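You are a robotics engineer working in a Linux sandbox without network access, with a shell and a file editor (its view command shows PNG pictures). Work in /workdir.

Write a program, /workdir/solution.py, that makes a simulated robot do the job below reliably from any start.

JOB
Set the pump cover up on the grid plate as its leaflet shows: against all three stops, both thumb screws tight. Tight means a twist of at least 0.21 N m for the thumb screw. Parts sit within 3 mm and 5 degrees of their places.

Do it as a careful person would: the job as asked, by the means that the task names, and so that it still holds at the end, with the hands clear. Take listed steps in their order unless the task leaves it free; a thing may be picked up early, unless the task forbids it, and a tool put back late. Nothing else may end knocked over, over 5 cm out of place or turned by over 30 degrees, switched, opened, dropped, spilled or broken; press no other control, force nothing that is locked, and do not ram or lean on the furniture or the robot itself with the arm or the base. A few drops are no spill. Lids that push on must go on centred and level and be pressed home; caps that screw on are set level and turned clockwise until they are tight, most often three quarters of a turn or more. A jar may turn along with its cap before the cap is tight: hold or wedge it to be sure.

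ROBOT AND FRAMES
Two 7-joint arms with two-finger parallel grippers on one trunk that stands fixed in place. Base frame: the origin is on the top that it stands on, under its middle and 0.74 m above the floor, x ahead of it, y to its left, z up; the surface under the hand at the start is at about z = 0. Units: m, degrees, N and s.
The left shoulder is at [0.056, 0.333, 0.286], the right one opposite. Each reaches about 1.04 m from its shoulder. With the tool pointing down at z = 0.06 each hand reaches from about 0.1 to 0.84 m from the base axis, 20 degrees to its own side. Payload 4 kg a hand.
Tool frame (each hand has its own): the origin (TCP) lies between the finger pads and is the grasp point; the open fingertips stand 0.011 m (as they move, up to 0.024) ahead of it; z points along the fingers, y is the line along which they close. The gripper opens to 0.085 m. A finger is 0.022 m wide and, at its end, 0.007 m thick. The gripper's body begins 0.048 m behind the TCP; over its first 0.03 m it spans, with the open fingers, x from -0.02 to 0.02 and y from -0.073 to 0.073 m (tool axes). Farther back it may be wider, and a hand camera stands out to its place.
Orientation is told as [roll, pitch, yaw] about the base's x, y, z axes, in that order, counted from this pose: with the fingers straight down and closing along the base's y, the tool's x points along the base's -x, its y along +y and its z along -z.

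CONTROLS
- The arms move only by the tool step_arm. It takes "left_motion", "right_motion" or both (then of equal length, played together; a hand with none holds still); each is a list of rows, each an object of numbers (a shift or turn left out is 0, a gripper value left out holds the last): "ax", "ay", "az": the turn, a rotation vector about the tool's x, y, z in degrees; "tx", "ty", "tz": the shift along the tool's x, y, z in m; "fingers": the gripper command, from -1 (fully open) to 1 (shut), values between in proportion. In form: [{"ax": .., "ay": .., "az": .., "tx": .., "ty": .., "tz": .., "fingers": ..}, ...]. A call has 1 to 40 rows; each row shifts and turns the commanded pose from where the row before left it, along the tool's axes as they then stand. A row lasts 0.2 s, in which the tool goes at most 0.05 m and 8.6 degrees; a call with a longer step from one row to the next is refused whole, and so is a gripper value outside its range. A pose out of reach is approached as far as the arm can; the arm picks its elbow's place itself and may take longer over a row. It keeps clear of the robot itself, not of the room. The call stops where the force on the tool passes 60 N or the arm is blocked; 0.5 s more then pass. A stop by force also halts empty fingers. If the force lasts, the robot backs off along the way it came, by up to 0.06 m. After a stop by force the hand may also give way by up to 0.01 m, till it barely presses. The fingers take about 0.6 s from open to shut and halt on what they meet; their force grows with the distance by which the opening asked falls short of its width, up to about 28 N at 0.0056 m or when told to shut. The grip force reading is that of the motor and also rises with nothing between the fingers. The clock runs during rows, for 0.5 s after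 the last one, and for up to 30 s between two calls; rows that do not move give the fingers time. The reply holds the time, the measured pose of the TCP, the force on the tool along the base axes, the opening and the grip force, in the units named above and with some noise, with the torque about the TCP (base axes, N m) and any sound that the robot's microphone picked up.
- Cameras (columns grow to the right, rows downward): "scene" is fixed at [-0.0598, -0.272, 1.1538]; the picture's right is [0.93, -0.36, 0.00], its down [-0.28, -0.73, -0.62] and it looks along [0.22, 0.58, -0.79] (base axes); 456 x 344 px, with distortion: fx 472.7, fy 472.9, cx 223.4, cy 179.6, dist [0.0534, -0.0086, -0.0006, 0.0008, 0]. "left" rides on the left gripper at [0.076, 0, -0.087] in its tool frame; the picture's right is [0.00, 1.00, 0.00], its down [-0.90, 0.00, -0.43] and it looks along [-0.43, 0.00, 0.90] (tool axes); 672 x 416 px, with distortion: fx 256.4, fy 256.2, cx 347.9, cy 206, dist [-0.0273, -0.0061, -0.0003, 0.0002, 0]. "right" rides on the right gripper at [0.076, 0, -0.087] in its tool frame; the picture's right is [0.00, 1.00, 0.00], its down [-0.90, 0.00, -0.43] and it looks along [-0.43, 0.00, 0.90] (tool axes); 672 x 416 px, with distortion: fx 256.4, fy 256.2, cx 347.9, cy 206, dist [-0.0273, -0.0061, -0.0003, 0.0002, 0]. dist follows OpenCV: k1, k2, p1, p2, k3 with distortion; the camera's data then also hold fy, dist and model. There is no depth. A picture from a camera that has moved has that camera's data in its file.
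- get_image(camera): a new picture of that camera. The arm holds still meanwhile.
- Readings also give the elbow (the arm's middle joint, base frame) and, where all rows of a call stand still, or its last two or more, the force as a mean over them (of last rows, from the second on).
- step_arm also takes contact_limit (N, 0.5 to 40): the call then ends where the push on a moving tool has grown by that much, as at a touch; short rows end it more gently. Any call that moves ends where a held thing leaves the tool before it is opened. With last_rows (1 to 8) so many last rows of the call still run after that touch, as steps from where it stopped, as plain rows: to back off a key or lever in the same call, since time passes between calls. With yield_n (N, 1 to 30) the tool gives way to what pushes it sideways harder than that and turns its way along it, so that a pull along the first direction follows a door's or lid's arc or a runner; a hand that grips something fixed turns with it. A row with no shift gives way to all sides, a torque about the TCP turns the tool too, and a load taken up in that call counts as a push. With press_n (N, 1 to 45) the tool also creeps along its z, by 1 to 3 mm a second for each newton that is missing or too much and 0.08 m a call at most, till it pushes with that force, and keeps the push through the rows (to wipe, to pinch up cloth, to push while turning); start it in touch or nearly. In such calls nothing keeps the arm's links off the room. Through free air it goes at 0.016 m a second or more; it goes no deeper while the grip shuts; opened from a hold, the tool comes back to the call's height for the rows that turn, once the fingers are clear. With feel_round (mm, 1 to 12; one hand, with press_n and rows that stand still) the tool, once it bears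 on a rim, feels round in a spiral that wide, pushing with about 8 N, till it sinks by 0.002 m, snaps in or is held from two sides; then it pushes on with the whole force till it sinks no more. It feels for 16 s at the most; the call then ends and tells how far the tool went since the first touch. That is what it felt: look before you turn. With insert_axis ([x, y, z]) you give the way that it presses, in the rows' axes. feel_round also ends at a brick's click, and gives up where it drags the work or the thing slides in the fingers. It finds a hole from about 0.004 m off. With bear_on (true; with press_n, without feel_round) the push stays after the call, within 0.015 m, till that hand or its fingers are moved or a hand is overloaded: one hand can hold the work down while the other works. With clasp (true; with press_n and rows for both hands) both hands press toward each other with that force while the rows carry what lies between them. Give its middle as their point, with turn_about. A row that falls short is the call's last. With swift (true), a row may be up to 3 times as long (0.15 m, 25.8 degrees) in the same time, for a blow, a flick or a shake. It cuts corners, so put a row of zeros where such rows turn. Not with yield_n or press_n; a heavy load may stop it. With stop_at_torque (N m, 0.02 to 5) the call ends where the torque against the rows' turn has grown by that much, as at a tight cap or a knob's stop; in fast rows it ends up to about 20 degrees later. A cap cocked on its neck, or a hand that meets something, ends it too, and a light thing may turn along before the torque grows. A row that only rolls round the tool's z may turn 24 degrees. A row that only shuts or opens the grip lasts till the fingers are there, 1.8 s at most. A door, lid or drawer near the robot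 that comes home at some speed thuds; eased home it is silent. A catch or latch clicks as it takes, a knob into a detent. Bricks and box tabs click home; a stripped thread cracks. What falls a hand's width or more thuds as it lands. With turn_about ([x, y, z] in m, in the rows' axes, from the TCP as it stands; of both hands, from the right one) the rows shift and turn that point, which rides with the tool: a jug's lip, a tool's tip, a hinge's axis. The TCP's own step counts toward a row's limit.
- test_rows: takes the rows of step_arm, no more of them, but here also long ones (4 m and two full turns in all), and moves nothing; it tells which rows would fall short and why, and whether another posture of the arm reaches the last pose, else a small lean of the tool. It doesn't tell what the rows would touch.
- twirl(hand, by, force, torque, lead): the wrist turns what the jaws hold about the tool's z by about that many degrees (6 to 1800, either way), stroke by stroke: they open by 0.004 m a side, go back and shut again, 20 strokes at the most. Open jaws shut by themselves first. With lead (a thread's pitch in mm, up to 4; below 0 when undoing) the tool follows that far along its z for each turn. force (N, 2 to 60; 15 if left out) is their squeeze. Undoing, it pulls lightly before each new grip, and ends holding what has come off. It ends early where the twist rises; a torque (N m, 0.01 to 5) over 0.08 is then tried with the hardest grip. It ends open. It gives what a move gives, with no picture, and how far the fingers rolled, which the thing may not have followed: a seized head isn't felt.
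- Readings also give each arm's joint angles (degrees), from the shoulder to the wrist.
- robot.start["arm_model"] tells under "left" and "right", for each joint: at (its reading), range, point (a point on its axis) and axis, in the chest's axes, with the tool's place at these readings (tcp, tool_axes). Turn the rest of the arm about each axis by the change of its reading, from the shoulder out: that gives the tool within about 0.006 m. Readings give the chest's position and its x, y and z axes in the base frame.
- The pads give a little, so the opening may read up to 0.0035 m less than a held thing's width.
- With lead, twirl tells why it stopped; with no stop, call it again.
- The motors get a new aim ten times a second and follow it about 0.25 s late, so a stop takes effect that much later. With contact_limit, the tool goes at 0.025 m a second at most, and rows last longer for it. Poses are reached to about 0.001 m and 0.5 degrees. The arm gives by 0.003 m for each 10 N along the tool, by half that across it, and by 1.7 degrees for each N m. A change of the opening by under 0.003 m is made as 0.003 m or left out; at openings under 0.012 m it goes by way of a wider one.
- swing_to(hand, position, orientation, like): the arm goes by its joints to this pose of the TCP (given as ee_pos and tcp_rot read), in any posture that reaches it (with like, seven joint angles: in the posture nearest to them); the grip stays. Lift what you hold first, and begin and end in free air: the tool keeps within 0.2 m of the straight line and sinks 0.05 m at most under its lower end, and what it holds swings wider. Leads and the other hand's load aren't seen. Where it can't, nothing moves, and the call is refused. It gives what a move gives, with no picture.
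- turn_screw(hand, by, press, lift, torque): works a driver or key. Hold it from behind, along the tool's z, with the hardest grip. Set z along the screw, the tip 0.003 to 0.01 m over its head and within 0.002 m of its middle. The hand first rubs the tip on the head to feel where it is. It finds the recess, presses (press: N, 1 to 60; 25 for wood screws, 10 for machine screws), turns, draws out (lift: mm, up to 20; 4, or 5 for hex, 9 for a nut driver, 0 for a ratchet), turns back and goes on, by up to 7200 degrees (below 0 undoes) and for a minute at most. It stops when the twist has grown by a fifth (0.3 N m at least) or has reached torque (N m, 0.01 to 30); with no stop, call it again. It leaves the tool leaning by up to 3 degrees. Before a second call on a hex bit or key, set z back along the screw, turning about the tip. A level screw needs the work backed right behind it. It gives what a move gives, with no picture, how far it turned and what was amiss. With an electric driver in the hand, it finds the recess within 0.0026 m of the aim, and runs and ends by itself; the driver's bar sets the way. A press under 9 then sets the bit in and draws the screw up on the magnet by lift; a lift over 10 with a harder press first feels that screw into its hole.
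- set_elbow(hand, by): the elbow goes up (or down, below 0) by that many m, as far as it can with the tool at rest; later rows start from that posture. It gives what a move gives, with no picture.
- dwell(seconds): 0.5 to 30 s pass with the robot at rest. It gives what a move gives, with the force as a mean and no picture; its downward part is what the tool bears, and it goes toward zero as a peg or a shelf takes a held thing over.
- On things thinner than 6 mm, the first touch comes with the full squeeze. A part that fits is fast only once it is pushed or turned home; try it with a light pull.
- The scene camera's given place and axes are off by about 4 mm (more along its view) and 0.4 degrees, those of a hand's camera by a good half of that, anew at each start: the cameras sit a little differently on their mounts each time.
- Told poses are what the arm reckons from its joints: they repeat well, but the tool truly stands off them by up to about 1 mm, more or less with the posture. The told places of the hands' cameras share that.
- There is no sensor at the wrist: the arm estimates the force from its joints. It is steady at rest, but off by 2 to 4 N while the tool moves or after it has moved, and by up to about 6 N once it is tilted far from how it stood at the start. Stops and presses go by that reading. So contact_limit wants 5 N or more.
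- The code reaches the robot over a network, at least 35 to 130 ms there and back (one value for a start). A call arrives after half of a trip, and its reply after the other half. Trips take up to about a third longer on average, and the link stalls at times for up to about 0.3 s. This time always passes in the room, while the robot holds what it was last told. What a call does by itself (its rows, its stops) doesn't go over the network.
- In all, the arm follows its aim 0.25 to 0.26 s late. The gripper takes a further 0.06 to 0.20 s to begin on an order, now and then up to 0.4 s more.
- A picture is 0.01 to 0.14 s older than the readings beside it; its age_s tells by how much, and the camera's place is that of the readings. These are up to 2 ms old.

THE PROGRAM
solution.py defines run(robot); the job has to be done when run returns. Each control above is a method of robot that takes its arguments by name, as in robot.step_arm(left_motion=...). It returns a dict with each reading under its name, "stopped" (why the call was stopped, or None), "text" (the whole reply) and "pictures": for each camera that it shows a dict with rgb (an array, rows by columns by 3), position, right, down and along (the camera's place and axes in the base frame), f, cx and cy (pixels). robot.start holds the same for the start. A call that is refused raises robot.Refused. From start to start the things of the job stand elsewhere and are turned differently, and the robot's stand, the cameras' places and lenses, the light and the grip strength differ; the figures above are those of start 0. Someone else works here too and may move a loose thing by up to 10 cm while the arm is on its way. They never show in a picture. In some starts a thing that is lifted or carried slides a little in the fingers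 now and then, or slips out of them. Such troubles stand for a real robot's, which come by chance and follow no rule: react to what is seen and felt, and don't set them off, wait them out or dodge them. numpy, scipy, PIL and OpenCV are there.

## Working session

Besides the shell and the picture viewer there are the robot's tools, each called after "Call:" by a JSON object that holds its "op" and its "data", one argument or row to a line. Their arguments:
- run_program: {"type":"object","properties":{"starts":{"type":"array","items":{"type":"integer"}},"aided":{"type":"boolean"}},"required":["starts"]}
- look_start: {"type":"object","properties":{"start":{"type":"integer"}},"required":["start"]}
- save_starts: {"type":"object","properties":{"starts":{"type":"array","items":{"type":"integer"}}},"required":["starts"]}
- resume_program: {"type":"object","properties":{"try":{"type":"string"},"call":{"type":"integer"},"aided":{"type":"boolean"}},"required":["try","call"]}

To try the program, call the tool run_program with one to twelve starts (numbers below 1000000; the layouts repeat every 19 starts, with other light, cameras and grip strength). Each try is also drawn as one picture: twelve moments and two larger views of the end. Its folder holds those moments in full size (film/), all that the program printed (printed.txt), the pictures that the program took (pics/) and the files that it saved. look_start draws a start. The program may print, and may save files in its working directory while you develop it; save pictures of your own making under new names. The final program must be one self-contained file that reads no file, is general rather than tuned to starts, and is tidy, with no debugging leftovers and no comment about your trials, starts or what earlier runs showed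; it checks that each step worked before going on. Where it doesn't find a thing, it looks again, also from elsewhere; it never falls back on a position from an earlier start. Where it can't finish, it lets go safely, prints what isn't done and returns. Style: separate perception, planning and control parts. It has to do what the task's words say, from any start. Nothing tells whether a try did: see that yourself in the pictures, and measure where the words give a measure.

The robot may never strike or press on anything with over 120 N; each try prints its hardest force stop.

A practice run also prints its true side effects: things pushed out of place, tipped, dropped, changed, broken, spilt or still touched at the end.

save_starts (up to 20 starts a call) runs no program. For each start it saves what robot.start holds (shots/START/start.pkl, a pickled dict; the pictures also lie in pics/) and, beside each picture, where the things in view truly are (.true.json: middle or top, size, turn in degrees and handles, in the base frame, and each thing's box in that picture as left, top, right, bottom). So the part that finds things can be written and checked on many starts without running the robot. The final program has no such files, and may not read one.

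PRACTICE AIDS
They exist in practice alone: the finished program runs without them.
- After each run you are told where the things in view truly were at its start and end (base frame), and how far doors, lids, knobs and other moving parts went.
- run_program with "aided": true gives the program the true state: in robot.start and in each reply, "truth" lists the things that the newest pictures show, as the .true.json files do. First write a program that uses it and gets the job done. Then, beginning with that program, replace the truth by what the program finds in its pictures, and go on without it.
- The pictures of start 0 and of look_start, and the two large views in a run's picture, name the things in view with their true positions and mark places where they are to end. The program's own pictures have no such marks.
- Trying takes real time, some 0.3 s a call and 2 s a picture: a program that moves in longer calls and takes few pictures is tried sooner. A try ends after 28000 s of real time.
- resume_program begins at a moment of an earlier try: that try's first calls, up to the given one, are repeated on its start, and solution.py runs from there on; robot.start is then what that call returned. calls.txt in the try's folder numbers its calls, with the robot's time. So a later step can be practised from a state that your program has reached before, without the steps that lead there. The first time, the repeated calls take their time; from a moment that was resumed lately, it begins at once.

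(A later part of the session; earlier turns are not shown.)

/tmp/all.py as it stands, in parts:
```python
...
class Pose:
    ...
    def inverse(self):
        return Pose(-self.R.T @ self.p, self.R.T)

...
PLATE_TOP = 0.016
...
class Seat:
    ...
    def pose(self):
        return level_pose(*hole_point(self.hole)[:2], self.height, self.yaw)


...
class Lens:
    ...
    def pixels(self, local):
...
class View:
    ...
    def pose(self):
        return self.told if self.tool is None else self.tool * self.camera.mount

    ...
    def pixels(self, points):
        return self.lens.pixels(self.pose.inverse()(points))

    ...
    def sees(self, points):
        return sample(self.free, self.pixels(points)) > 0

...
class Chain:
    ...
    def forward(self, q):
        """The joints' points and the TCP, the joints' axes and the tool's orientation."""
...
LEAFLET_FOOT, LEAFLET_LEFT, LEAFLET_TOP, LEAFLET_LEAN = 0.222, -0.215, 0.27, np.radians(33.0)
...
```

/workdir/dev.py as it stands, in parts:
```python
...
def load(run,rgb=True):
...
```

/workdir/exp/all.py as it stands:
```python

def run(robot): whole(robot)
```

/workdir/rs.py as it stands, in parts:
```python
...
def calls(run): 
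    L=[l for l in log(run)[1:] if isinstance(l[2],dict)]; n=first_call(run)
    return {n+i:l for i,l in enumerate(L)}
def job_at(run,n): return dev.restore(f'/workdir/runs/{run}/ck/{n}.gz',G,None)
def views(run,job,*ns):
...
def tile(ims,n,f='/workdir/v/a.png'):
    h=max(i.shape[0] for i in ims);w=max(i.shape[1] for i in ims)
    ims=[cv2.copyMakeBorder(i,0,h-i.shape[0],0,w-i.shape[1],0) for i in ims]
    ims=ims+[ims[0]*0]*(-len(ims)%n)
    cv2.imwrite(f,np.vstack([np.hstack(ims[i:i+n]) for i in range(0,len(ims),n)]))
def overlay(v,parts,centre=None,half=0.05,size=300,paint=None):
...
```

```bash
cd /workdir && cat t3.py; cat ed.py; cat t7.py | head -30; cat > /tmp/a.py <<'E'
from rs import *
run='012_start6'
C=calls(run)
ns=[n for n,(name,kw,o) in C.items() if name=='get_image' and 270<n<308]
job=job_at(run,308)
V=views(run,job,*ns)
pt=np.array([0.606,0.778,0.008])
V=[v for v in V if v.sees(pt)]
print([v.n for v in V])
tile([overlay(v,[],pt,0.14,400) for v in V[:6]],3)
print([t for t in V[-1].truth if 'stop' in t['name']])
E
python /tmp/a.py | cut -c1-900
```

```text
# offline planning test on survey data
from tv import *
import time,sys,pickle,os
def bench_of(run,n=10):
    rig,V,st,P=ready('runs/'+run); pl=list(P.values())[0]
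    b=Bench(pl); b.take_stock(V[:n]); return rig,b
def spaces_of(rig,b):
    park={}
    for a in rig.arms:
        o=rig.other(a); park[a]=parking_postures(FreeSpace(a.chain,b.plate,o.chain,o.posture),a.posture)[0]
    return {a:FreeSpace(a.chain,b.plate,rig.other(a).chain,park[rig.other(a)]) for a in rig.arms}
def lean(st): return np.degrees(angle_between(st.tool.axis,-UP))*np.sign(st.tool.R[2,0]+1e-9)
def describe(m,b):
    u=b.plate.inverse()(m.part.middle)
    return f"{m.arm.side[0]} {m.part.kind.name} ({u[0]:.3f},{u[1]:.3f}) T{tilt_of(m.part.pose):.0f} -> {m.goal.seat.hole if m.goal.seat else 'bench'} w{m.width*1e3:.0f} lean {lean(m.pick):.0f}/{lean(m.place):.0f} gap {(m.pick.opening-m.width)*500:.1f}/{(m.place.opening-m.width)*500:.1f} cost {m.cost:.1f}"
def simulate(rig,b,quiet=False):
    S=spaces_of(rig,b)
    for seat in LEAFLET:
        for k in range(4):
            if b.part_in(seat): break
            t=time.time(); m=Planner(b,S,[]).towards(seat)
            if m is None:
                print('  NO MOVE',seat,f'{time.time()-t:.1f}s',[(b.plate.inverse()(p.middle).round(3),round(tilt_of(p.pose))) for p in b.loose() if p.kind is seat.kind])
                for p in b.loose():
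                    if p.kind is seat.kind: p.pose=b.plate*seat.pose; break
                break
            if not quiet or m.cost>6.5 or m.goal.seat is not seat: print('  ',describe(m,b),f'{time.time()-t:.1f}s')
            m.part.pose=m.place.part_pose; m.arm.posture=m.place.posture
if __name__=='__main__':
    for run in sys.argv[1:]:
        t=time.time();rig,b=bench_of(run);print(run,len(b.parts),time.time()-t); simulate(rig,b)
def sub(p,old,new,count=1):
    p='/workdir/src/'+p; s=open(p).read(); assert old in s,(p,old); open(p,'w').write(s.replace(old,new,count))
def between(p,a,b,new):
    p='/workdir/src/'+p; s=open(p).read(); i=s.index(a); j=s.index(b,i) if b else len(s); open(p,'w').write(s[:i]+new+s[j:])
def add(p,new): open('/workdir/src/'+p,'a').write(new)
# replays a run from a checkpoint, catching in_hand calls
import sys,pickle,glob,os
src=open('runs/'+sys.argv[1]+'/solution.py').read()
G={'__name__':'<run_path>'}; import types; m=types.ModuleType('<run_path>'); sys.modules['<run_path>']=m; G=m.__dict__
exec(src,G); import dev,numpy as np
os.chdir('/tmp')
R=dev.Replay('/workdir/runs/'+sys.argv[1]); out=[]
f=G['in_hand']
idx=[i for i,l in enumerate(R.L) if isinstance(l[2],dict)]
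def spy(kind,held,view):
    r=f(kind,held,view); c=view.camera
    out.append(dict(n=idx.index(R.n),kind=kind.name,held=(held.p,held.R),res=r and (r.p,r.R),tool=(view.tool.p,view.tool.R),mount=(c.mount.p,c.mount.R),white=c.white,pic={k:v for k,v in R.L[R.n][2]['pictures'][R.L[R.n][1]['camera']].items()},free=view.free,truth=R.L[R.n][2].get('truth')))
    return r
G['in_hand']=spy
cks=sorted(int(p.split('/')[-1][:-3]) for p in glob.glob('/workdir/runs/'+sys.argv[1]+'/ck/*.gz'))
for a,b in zip(cks,cks[1:]+[len(idx)-1]):
    job=dev.restore(f'/workdir/runs/{sys.argv[1]}/ck/{a}.gz',G,R); R.n=idx[a]; R.stop=idx[b]
    seat=next((s for s in G['LEAFLET'] if not job.bench.part_in(s)),None)
    try: job.step(seat)
    except BaseException as e: print(a,repr(e)[:100])
pickle.dump(out,open(f'/workdir/ih_{sys.argv[1]}.pkl','wb')); print(len(out))
[274, 276, 279, 298, 300]
[{'name': 'red stop', 'centre': [0.343, 0.48, 0.029], 'size': [0.016, 0.016, 0.051], 'yaw': 48.0, 'tilt': 0, 'foot_top_z': [0.003, 0.054]}, {'name': 'red stop', 'centre': [0.373, 0.45, 0.029], 'size': [0.016, 0.016, 0.051], 'yaw': 157.0, 'tilt': 0, 'foot_top_z': [0.003, 0.054]}, {'name': 'red stop', 'centre': [0.606, 0.778, 0.008], 'size': [0.016, 0.016, 0.051], 'yaw': -112.0, 'tilt': 90, 'foot_top_z': [-0.002, 0.018]}, {'name': 'rest and stop holder', 'centre': [0.323, 0.64, 0.01], 'size': [0.096, 0.17, 0.02], 'yaw': -90.0, 'tilt': 0, 'foot_top_z': [0.0, 0.02]}]
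```

View /workdir/v/a.png

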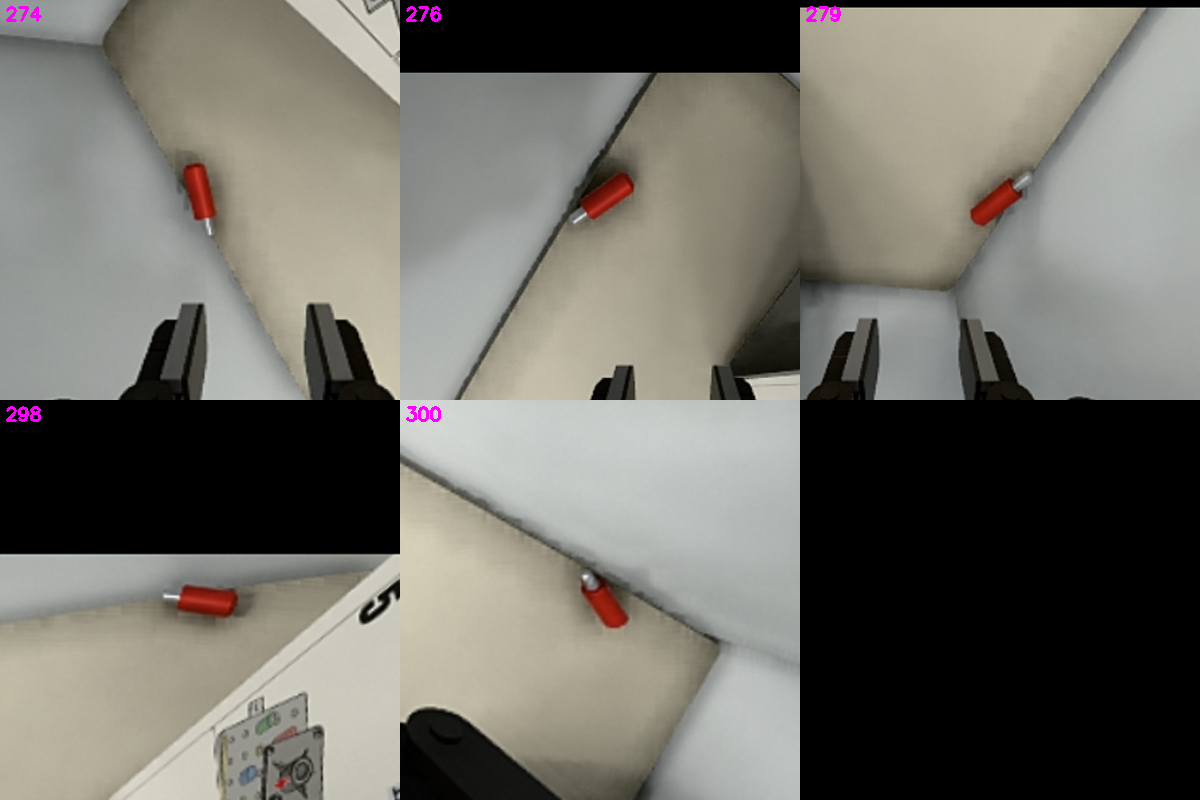

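```bash
cd /workdir && cat > /tmp/a.py <<'E'
from rs import *
run='012_start6'
job=job_at(run,308); pl=job.bench.plate
V=views(run,job,274,276,279,298,300,302,304)
ims=[]
def line(im,v,a,b,c):
    P=pl(np.linspace(a,b,120)); ok=v.pose.inverse()(P)[:,2]>0.05
    for p in v.pixels(P[ok])[::2]: cv2.circle(im,tuple(int(round(x*8*1.0)) for x in p),5,c,-1,cv2.LINE_AA,3)
for v in V[:4]:
    im=v.rgb[:,:,::-1].copy(); z=-PLATE_TOP
    line(im,v,(-.38,-.4,z),(-.38,.41,z),(0,0,255)); line(im,v,(-.38,.41,z),(.3,.41,z),(0,0,255))
    top=(LEAFLET_FOOT+LEAFLET_TOP*np.tan(LEAFLET_LEAN),LEAFLET_TOP+z)
    line(im,v,(LEAFLET_LEFT,LEAFLET_FOOT,z),(.3,LEAFLET_FOOT,z),(255,0,0)); line(im,v,(LEAFLET_LEFT,LEAFLET_FOOT,z),(LEAFLET_LEFT,*top),(255,0,0)); line(im,v,(LEAFLET_LEFT,*top),(.3,*top),(255,0,0))
    ims.append(im); print(pl.inverse()(v.pose.p))
tile(ims,2)
E
python /tmp/a.py
```

```text
[-0.1742  0.2469  0.2246]
[-0.3036  0.2928  0.2361]
[-0.242   0.1472  0.165 ]
[-0.0331  0.2199  0.3048]
```

View /workdir/v/a.png

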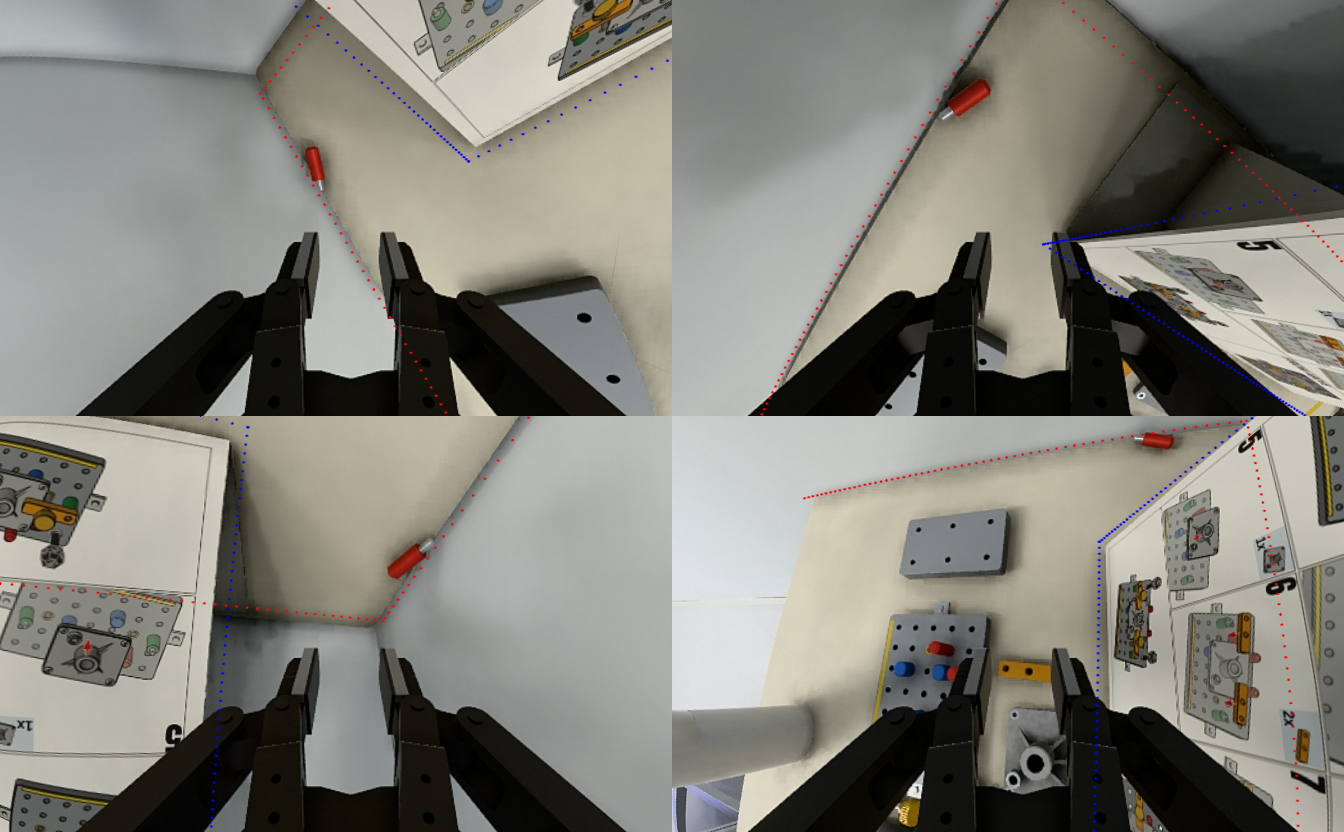

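```bash
cd /workdir && cat > /tmp/a.py <<'E'
import json,glob,numpy as np
from rs import *
for s in range(19):
    for f in glob.glob(f'shots/{s}/pics/*.true.json'):
        for t in json.load(open(f))['things']:
            if 'leaflet' in t['name']: print(s,t)
ims=[]
for run,ck in (('012_start1',72),('012_start2',44),('012_start3',46),('012_start6',46)):
    job=job_at(run,ck); pl=job.bench.plate
    ns=[n for n,(name,kw,o) in calls(run).items() if name=='get_image' and n<ck]
    V=views(run,job,*ns); z=-PLATE_TOP
    def line(im,v,a,b,c):
        P=pl(np.linspace(a,b,120)); ok=v.pose.inverse()(P)[:,2]>0.05
        for p in v.pixels(P[ok])[::2]: cv2.circle(im,tuple(int(round(x*8*1.0)) for x in p),5,c,-1,cv2.LINE_AA,3)
    T=pl(np.array([(-.205,.229,z),(.2,.229,z),(-.377,0.1,z),(-.205,.3,.1),(0,.229,z)]))
    v=max(V,key=lambda v:v.sees(T).sum()+0.01*v.pose.p[2])
    im=v.rgb[:,:,::-1].copy()
    line(im,v,(-.377,-.385,z),(-.377,.42,z),(0,0,255)); line(im,v,(-.377,.42,z),(.3,.42,z),(0,0,255)); line(im,v,(-.377,-.385,z),(.3,-.385,z),(0,0,255))
    top=(.229+LEAFLET_TOP*np.tan(LEAFLET_LEAN),LEAFLET_TOP+z)
    line(im,v,(-.205,.229,z),(.205,.229,z),(255,0,0)); line(im,v,(-.205,.229,z),(-.205,*top),(255,0,0)); line(im,v,(-.205,*top),(.205,*top),(255,0,0)); line(im,v,(.205,.229,z),(.205,*top),(255,0,0))
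    ims.append(im)
tile(ims,2)
E
python /tmp/a.py | cut -c1-250
```

```text
1 {'name': 'set-up leaflet', 'centre': [0.642, 0.07, 0.133], 'size': [0.42, 0.193, 0.265], 'yaw': -90.0, 'tilt': 0, 'foot_top_z': [0.0, 0.265], 'box': [254, 0, 429, 195]}
1 {'name': 'set-up leaflet', 'centre': [0.642, 0.07, 0.133], 'size': [0.42, 0.193, 0.265], 'yaw': -90.0, 'tilt': 0, 'foot_top_z': [0.0, 0.265], 'box': [234, 208, 651, 506]}
1 {'name': 'set-up leaflet', 'centre': [0.642, 0.07, 0.133], 'size': [0.42, 0.193, 0.265], 'yaw': -90.0, 'tilt': 0, 'foot_top_z': [0.0, 0.265], 'box': [-19, 209, 314, 414]}
8 {'name': 'set-up leaflet', 'centre': [0.653, 0.075, 0.133], 'size': [0.42, 0.193, 0.265], 'yaw': -90.0, 'tilt': 0, 'foot_top_z': [0.0, 0.265], 'box': [111, -2, 266, 110]}
8 {'name': 'set-up leaflet', 'centre': [0.653, 0.075, 0.133], 'size': [0.42, 0.193, 0.265], 'yaw': -90.0, 'tilt': 0, 'foot_top_z': [0.0, 0.265], 'box': [277, 211, 674, 488]}
8 {'name': 'set-up leaflet', 'centre': [0.653, 0.075, 0.133], 'size': [0.42, 0.193, 0.265], 'yaw': -90.0, 'tilt': 0, 'foot_top_z': [0.0, 0.265], 'box': [-45, 225, 309, 464]}
13 {'name': 'set-up leaflet', 'centre': [0.548, 0.058, 0.133], 'size': [0.42, 0.193, 0.265], 'yaw': -90.0, 'tilt': 0, 'foot_top_z': [0.0, 0.265], 'box': [307, 74, 422, 254]}
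13 {'name': 'set-up leaflet', 'centre': [0.548, 0.058, 0.133], 'size': [0.42, 0.193, 0.265], 'yaw': -90.0, 'tilt': 0, 'foot_top_z': [0.0, 0.265], 'box': [227, 187, 599, 422]}
13 {'name': 'set-up leaflet', 'centre': [0.548, 0.058, 0.133], 'size': [0.42, 0.193, 0.265], 'yaw': -90.0, 'tilt': 0, 'foot_top_z': [0.0, 0.265], 'box': [57, 257, 334, 476]}
18 {'name': 'set-up leaflet', 'centre': [0.542, 0.07, 0.133], 'size': [0.42, 0.193, 0.265], 'yaw': -90.0, 'tilt': 0, 'foot_top_z': [0.0, 0.265], 'box': [251, 120, 361, 226]}
18 {'name': 'set-up leaflet', 'centre': [0.542, 0.07, 0.133], 'size': [0.42, 0.193, 0.265], 'yaw': -90.0, 'tilt': 0, 'foot_top_z': [0.0, 0.265], 'box': [144, 187, 565, 431]}
18 {'name': 'set-up leaflet', 'centre': [0.542, 0.07, 0.133], 'size': [0.42, 0.193, 0.265], 'yaw': -90.0, 'tilt': 0, 'foot_top_z': [0.0, 0.265], 'box': [-58, 225, 316, 497]}
```

View /workdir/v/a.png

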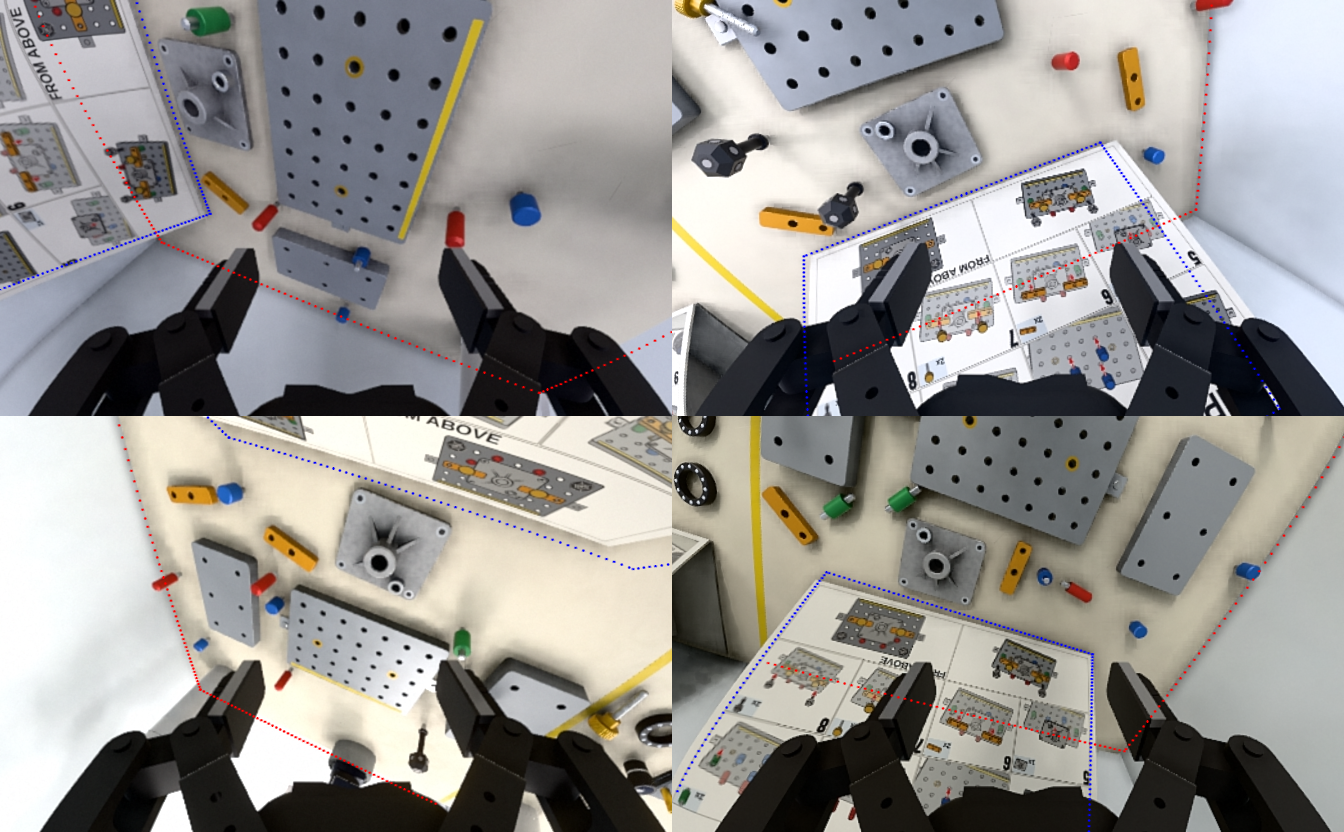

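```bash
cd /workdir && cat > /tmp/a.py <<'E'
from rs import *
job=job_at('012_start3',46); ch={a.side:a.chain for a in job.rig.arms}
tot=0;dev_=[]
for run in ('012_start1','012_start2','012_start3','012_start6'):
    L=dev.load('/workdir/runs/'+run,False); last=L[0][2]
    for name,kw,o in L[1:]:
        if name=='swing_to':
            tot+=1; s=kw['hand']; q0=np.array(last[s+'_joint angles']); q1=np.array(kw['like'])
            if isinstance(o,str):
                tr=ch[s].forward(np.radians(np.linspace(q0,q1,9)))[0][:,-1]
                print(run[-1],s[0],q0.round(),q1.round(),np.round(kw['orientation']),o[:20],tr[[0,-1]].round(2).tolist())
            else:
                q=np.array(o[s+'_joint angles']); e=ch[s].forward(np.radians([q,q1]))[0][:,3]; dev_.append((np.linalg.norm(e[0]-e[1]),np.abs(q-q1).max()))
        if isinstance(o,dict) and 'left_joint angles' in o: last=o
print(tot,np.percentile(dev_,[50,90,99,100],axis=0))
E
python /tmp/a.py | cut -c1-250
```

```text
1 r [  12.   68.  -83.   82. -121.  -49.  117.] [-15.  63. -67. 127. -74.   3. 155.] [  0.  60. -75.] it found no way ther [[0.38, 0.24, 0.19], [0.29, 0.08, 0.16]]
1 r [125.  -4.  47.  23.  72. -41.  33.] [149.  27.  62.   9.  38.  22. -12.] [149.  27.  45.] it found no way ther [[-0.07, -0.18, 1.25], [-0.26, 0.1, 1.15]]
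1 r [  80.   52.  -29.   93. -108.  -88. -148.] [ 73.  48. -33. 102. -98. -88.  32.] [ -0.  60. 180.] it found no way ther [[0.24, 0.15, 0.14], [0.29, 0.13, 0.18]]
1 r [   6.    6.  -35.  117. -114.  -24.  -70.] [  24.  -37.    4.  109. -128.  -27.  -77.] [ 90. -60. -90.] it found no way ther [[0.52, -0.09, 0.34], [0.42, -0.33, 0.72]]
1 r [  15.  -16.  -15.  113. -122.  -25.  -73.] [  24.  -37.    4.  109. -128.  -27.  -77.] [ 90. -60. -90.] it found no way ther [[0.51, -0.18, 0.55], [0.42, -0.33, 0.72]]
3 r [ 32.   2.  18.  98. 148. -46. 142.] [-10. -36.  -2. 109. 153. -20. 145.] [-90.  30.  90.] it found no way ther [[0.52, -0.09, 0.43], [0.42, -0.33, 0.72]]
3 r [ 10. -17.   8. 103. 150. -33. 144.] [-10. -36.  -2. 109. 153. -20. 145.] [-90.  30.  90.] it found no way ther [[0.52, -0.23, 0.58], [0.42, -0.33, 0.72]]
3 l [ -32.   -6. -102.   65.   11.  -38.  -20.] [   2.   14. -119.   48.  -19.  -39.  -27.] [ 159.  -12. -161.] it found no way ther [[0.08, -0.13, 1.09], [0.18, 0.06, 1.21]]
3 l [   1.   14. -119.   49.  -19.  -39.  -28.] [  -9.  -24. -118.   44.  -20.    3.  -53.] [126.  36. 168.] it found no way ther [[0.18, 0.06, 1.21], [-0.44, -0.12, 0.98]]
3 l [ -2.  25.  -2. 107.   1.  48.  76.] [ -1.  33. -47. 106. -73. -13.  11.] [  52.    6. -139.] it found no way ther [[0.47, 0.33, 0.15], [0.58, -0.05, 0.27]]
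3 l [ -1.  28. -24. 107. -38.  17.  45.] [ -1.  33. -47. 106. -73. -13.  11.] [  52.    6. -139.] it found no way ther [[0.57, 0.06, 0.21], [0.58, -0.05, 0.27]]
3 l [  1.  32. -44. 107. -70. -11.   6.] [   8.   48.  -75.  106. -129.  -68.  -10.] [  0.   0. -90.] it found no way ther [[0.58, -0.05, 0.27], [0.31, 0.01, 0.15]]
3 l [   9.    4.  -34.  107. -146.  -43.  -13.] [   7.  -36.    1.  109. -161.  -19.  -18.] [  0. -90.   0.] it found no way ther [[0.48, 0.1, 0.35], [0.42, 0.33, 0.72]]
3 l [   9.  -16.  -16.  108. -153.  -31.  -16.] [   7.  -36.    1.  109. -161.  -19.  -18.] [  0. -90.   0.] it found no way ther [[0.5, 0.19, 0.53], [0.42, 0.33, 0.72]]
3 l [  55.   53.  -35.   64. -130.  -71.   86.] [ 28.  53. -33.  76. -77.   5.  19.] [  61.   -1. -161.] it found no way ther [[0.37, -0.24, 0.15], [0.55, -0.33, 0.24]]
3 l [  42.   53.  -34.   70. -103.  -34.   52.] [ 28.  53. -33.  76. -77.   5.  19.] [  61.   -1. -161.] it found no way ther [[0.54, -0.32, 0.2], [0.55, -0.33, 0.24]]
3 l [ 17. -16.   1. 117.  20.  32. -84.] [  7. -36.   1. 109.  19.  19. -78.] [ 90.  30. -90.] it found no way ther [[0.48, 0.27, 0.43], [0.42, 0.33, 0.72]]
672 [[ 0.0041  1.4587]
 [ 0.0129  3.8767]
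 [ 0.0241  8.7843]
 [ 0.4086 84.9406]]
```

```bash
cd /workdir && cat > /tmp/a.py <<'E'
from rs import *
job=job_at('012_start3',46); ch={a.side:a.chain for a in job.rig.arms}
import glob
R=[]
for run in sorted(glob.glob('runs/01[12]_*')):
    L=dev.load(run,False); last=L[0][2]
    for i,(name,kw,o) in enumerate(L[1:]):
        if name=='swing_to':
            s=kw['hand']; q0=np.array(last[s+'_joint angles']); q1=np.array(kw['like'])
            if not isinstance(o,str):
                q=np.array(o[s+'_joint angles']); e=ch[s].forward(np.radians([q,q1]))[0][:,3]
                dt=o['time']-last['time']
                R.append((abs(q1[5]),abs(q1[1]),q1[3],0,np.abs(q-q1).max(),np.abs(q-q0).max(),dt))
                if np.abs(q-q1).max()>6.5: print(run[-8:],i,s[0],q0.round(),q1.round(),(q-q1).round(),(e[0]-e[1]).round(3),round(dt,1))
            else: R.append((abs(q1[5]),abs(q1[1]),q1[3],1,0,0,0))
        if isinstance(o,dict) and 'left_joint angles' in o: last=o
R=np.array(R)
for a,b in ((0,10),(10,20),(20,30),(30,45),(45,180)):
    m=(R[:,0]>=a)&(R[:,0]<b); print(a,b,m.sum(),R[m,3].sum())
E
python /tmp/a.py | cut -c1-250
```

```text
1_start1 45 l [ -75.  -31. -130.  113.    1.   51.   22.] [-100.  -14. -131.   76.    4.   77.   25.] [ 4. -1.  7. -0. -3.  0.  3.] [-0.005 -0.01  -0.003] 24.1
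1_start1 46 l [ -96.  -15. -124.   76.    1.   77.   28.] [-126.    4. -131.   40.    6.  103.   29.] [ 8.  1.  5.  0.  2. -0. -1.] [ 0.     0.007 -0.   ] 2.4
1_start3 467 r [  81.   53.   30.   60.  -10.   86. -133.] [ 41.  42.  -4.  60. -27.  87. -81.] [  9.  -4.   7.  10.   4. -12.  -7.] [-0.044  0.015  0.017] 3.3
2_start1 48 l [ -97.  -15. -124.   76.    0.   77.   28.] [-126.    4. -131.   40.    6.  103.   29.] [ 9.  0.  6. -0.  3.  0. -1.] [ 0.001  0.007 -0.   ] 2.5
2_start1 165 r [ 96.  -8.  44.  58.  97. -74.  65.] [135.  -4.  51.  23.  78. -40.  33.] [-10.   1.  -5.   0.  -6.  -1.   0.] [-0.006  0.     0.   ] 2.4
2_start1 167 r [125.  -4.  47.  23.  72. -41.  33.] [137.  12.  54.  16.  55. -10.  10.] [-2. -0. -7.  0.  0.  1.  5.] [ 0.004 -0.001  0.001] 2.6
2_start1 324 l [ -97.  -35. -131.  103.  -32.   57.   69.] [-126.    4. -131.   40.    6.  103.   59.] [ 9.  1.  6. -0.  2. -0. -1.] [ 0.001  0.007 -0.   ] 4.2
2_start1 450 l [-122.  -62. -150.   43.  -41.   99.   62.] [-126.    4. -131.   40.    6.  103.   59.] [12.  0.  9. -1.  2.  0. -1.] [ 0.003  0.007 -0.   ] 7.0
2_start2 147 l [-127.  -38.  -94.   91.  -42.   90.  134.] [-126.    4. -131.   40.    6.  103.  149.] [10.  0.  6. -0.  3.  0. -1.] [ 0.001  0.007 -0.   ] 3.5
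2_start3 32 l [ -71.  -41.  -14.   75.  -14.  103. -156.] [-102.  -53.   18.   93.    6.  110. -169.] [-7.  2.  3.  0. -3. -1.  9.] [0.038 0.019 0.01 ] 2.5
2_start3 40 l [-169.  -55.  118.   82.   33.   89. -120.] [-153.  -68.   90.  104.   63.  111.  -95.] [ 0.  7.  8.  0. -3. -8.  5.] [-0.022  0.01   0.048] 2.5
2_start3 48 l [-139.  -68.   16.   96.  103.   27.   57.] [-127.  -67.  -18.   91.  108.   -8.   59.] [ 60.  44. -47.  -1.  14.  85.  57.] [-0.305  0.158  0.221] 4.3
2_start3 166 l [ -26.  -81. -100.   80.  -18.   74.  -91.] [-25. -88. -78.  58. -13.  70. -82.] [ 0.  3. -7. -0.  8. -0. -5.] [-0.     0.003  0.023] 2.6
2_start6 269 l [ 10.  45.  52. 104.  57.  -4.  29.] [46. 63. 58. 89. -3. 90. 57.] [-39. -21. -14.  11.  58. -79. -24.] [0.016 0.238 0.123] 2.2
2_start6 302 r [ 47. -11.   7. 104.   7.  55. -55.] [ 83.   1.   0. 131.  12.  24. -25.] [-8.  0. -8. -0.  1. -0. -1.] [ 0.001  0.    -0.   ] 2.4
2_start6 334 l [-31. -16. -65. 124.  17.  52. -14.] [-103.   -4.    0.  125.  -23.   51.   66.] [ 8. -0.  8.  0.  1. -0. -1.] [-0.004 -0.    -0.   ] 4.9
2_start6 352 l [ -15.  -25.   -3.   79.  -13.   61. -110.] [ -44.    7.    0.  112.    4.   70. -156.] [ 6. -0.  7.  0. -1.  0.  1.] [ 0.004 -0.003 -0.   ] 5.3
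2_start6 408 l [ 12. -22.  16.  76.   3.  86. -24.] [-24.   4.   1. 110.  -6.  63.  -1.] [ 8. -0.  9.  0. -1.  0.  1.] [ 0.002 -0.004 -0.   ] 4.6
0 10 14 4.0
10 20 33 10.0
20 30 25 3.0
30 45 59 2.0
45 180 730 2.0
```

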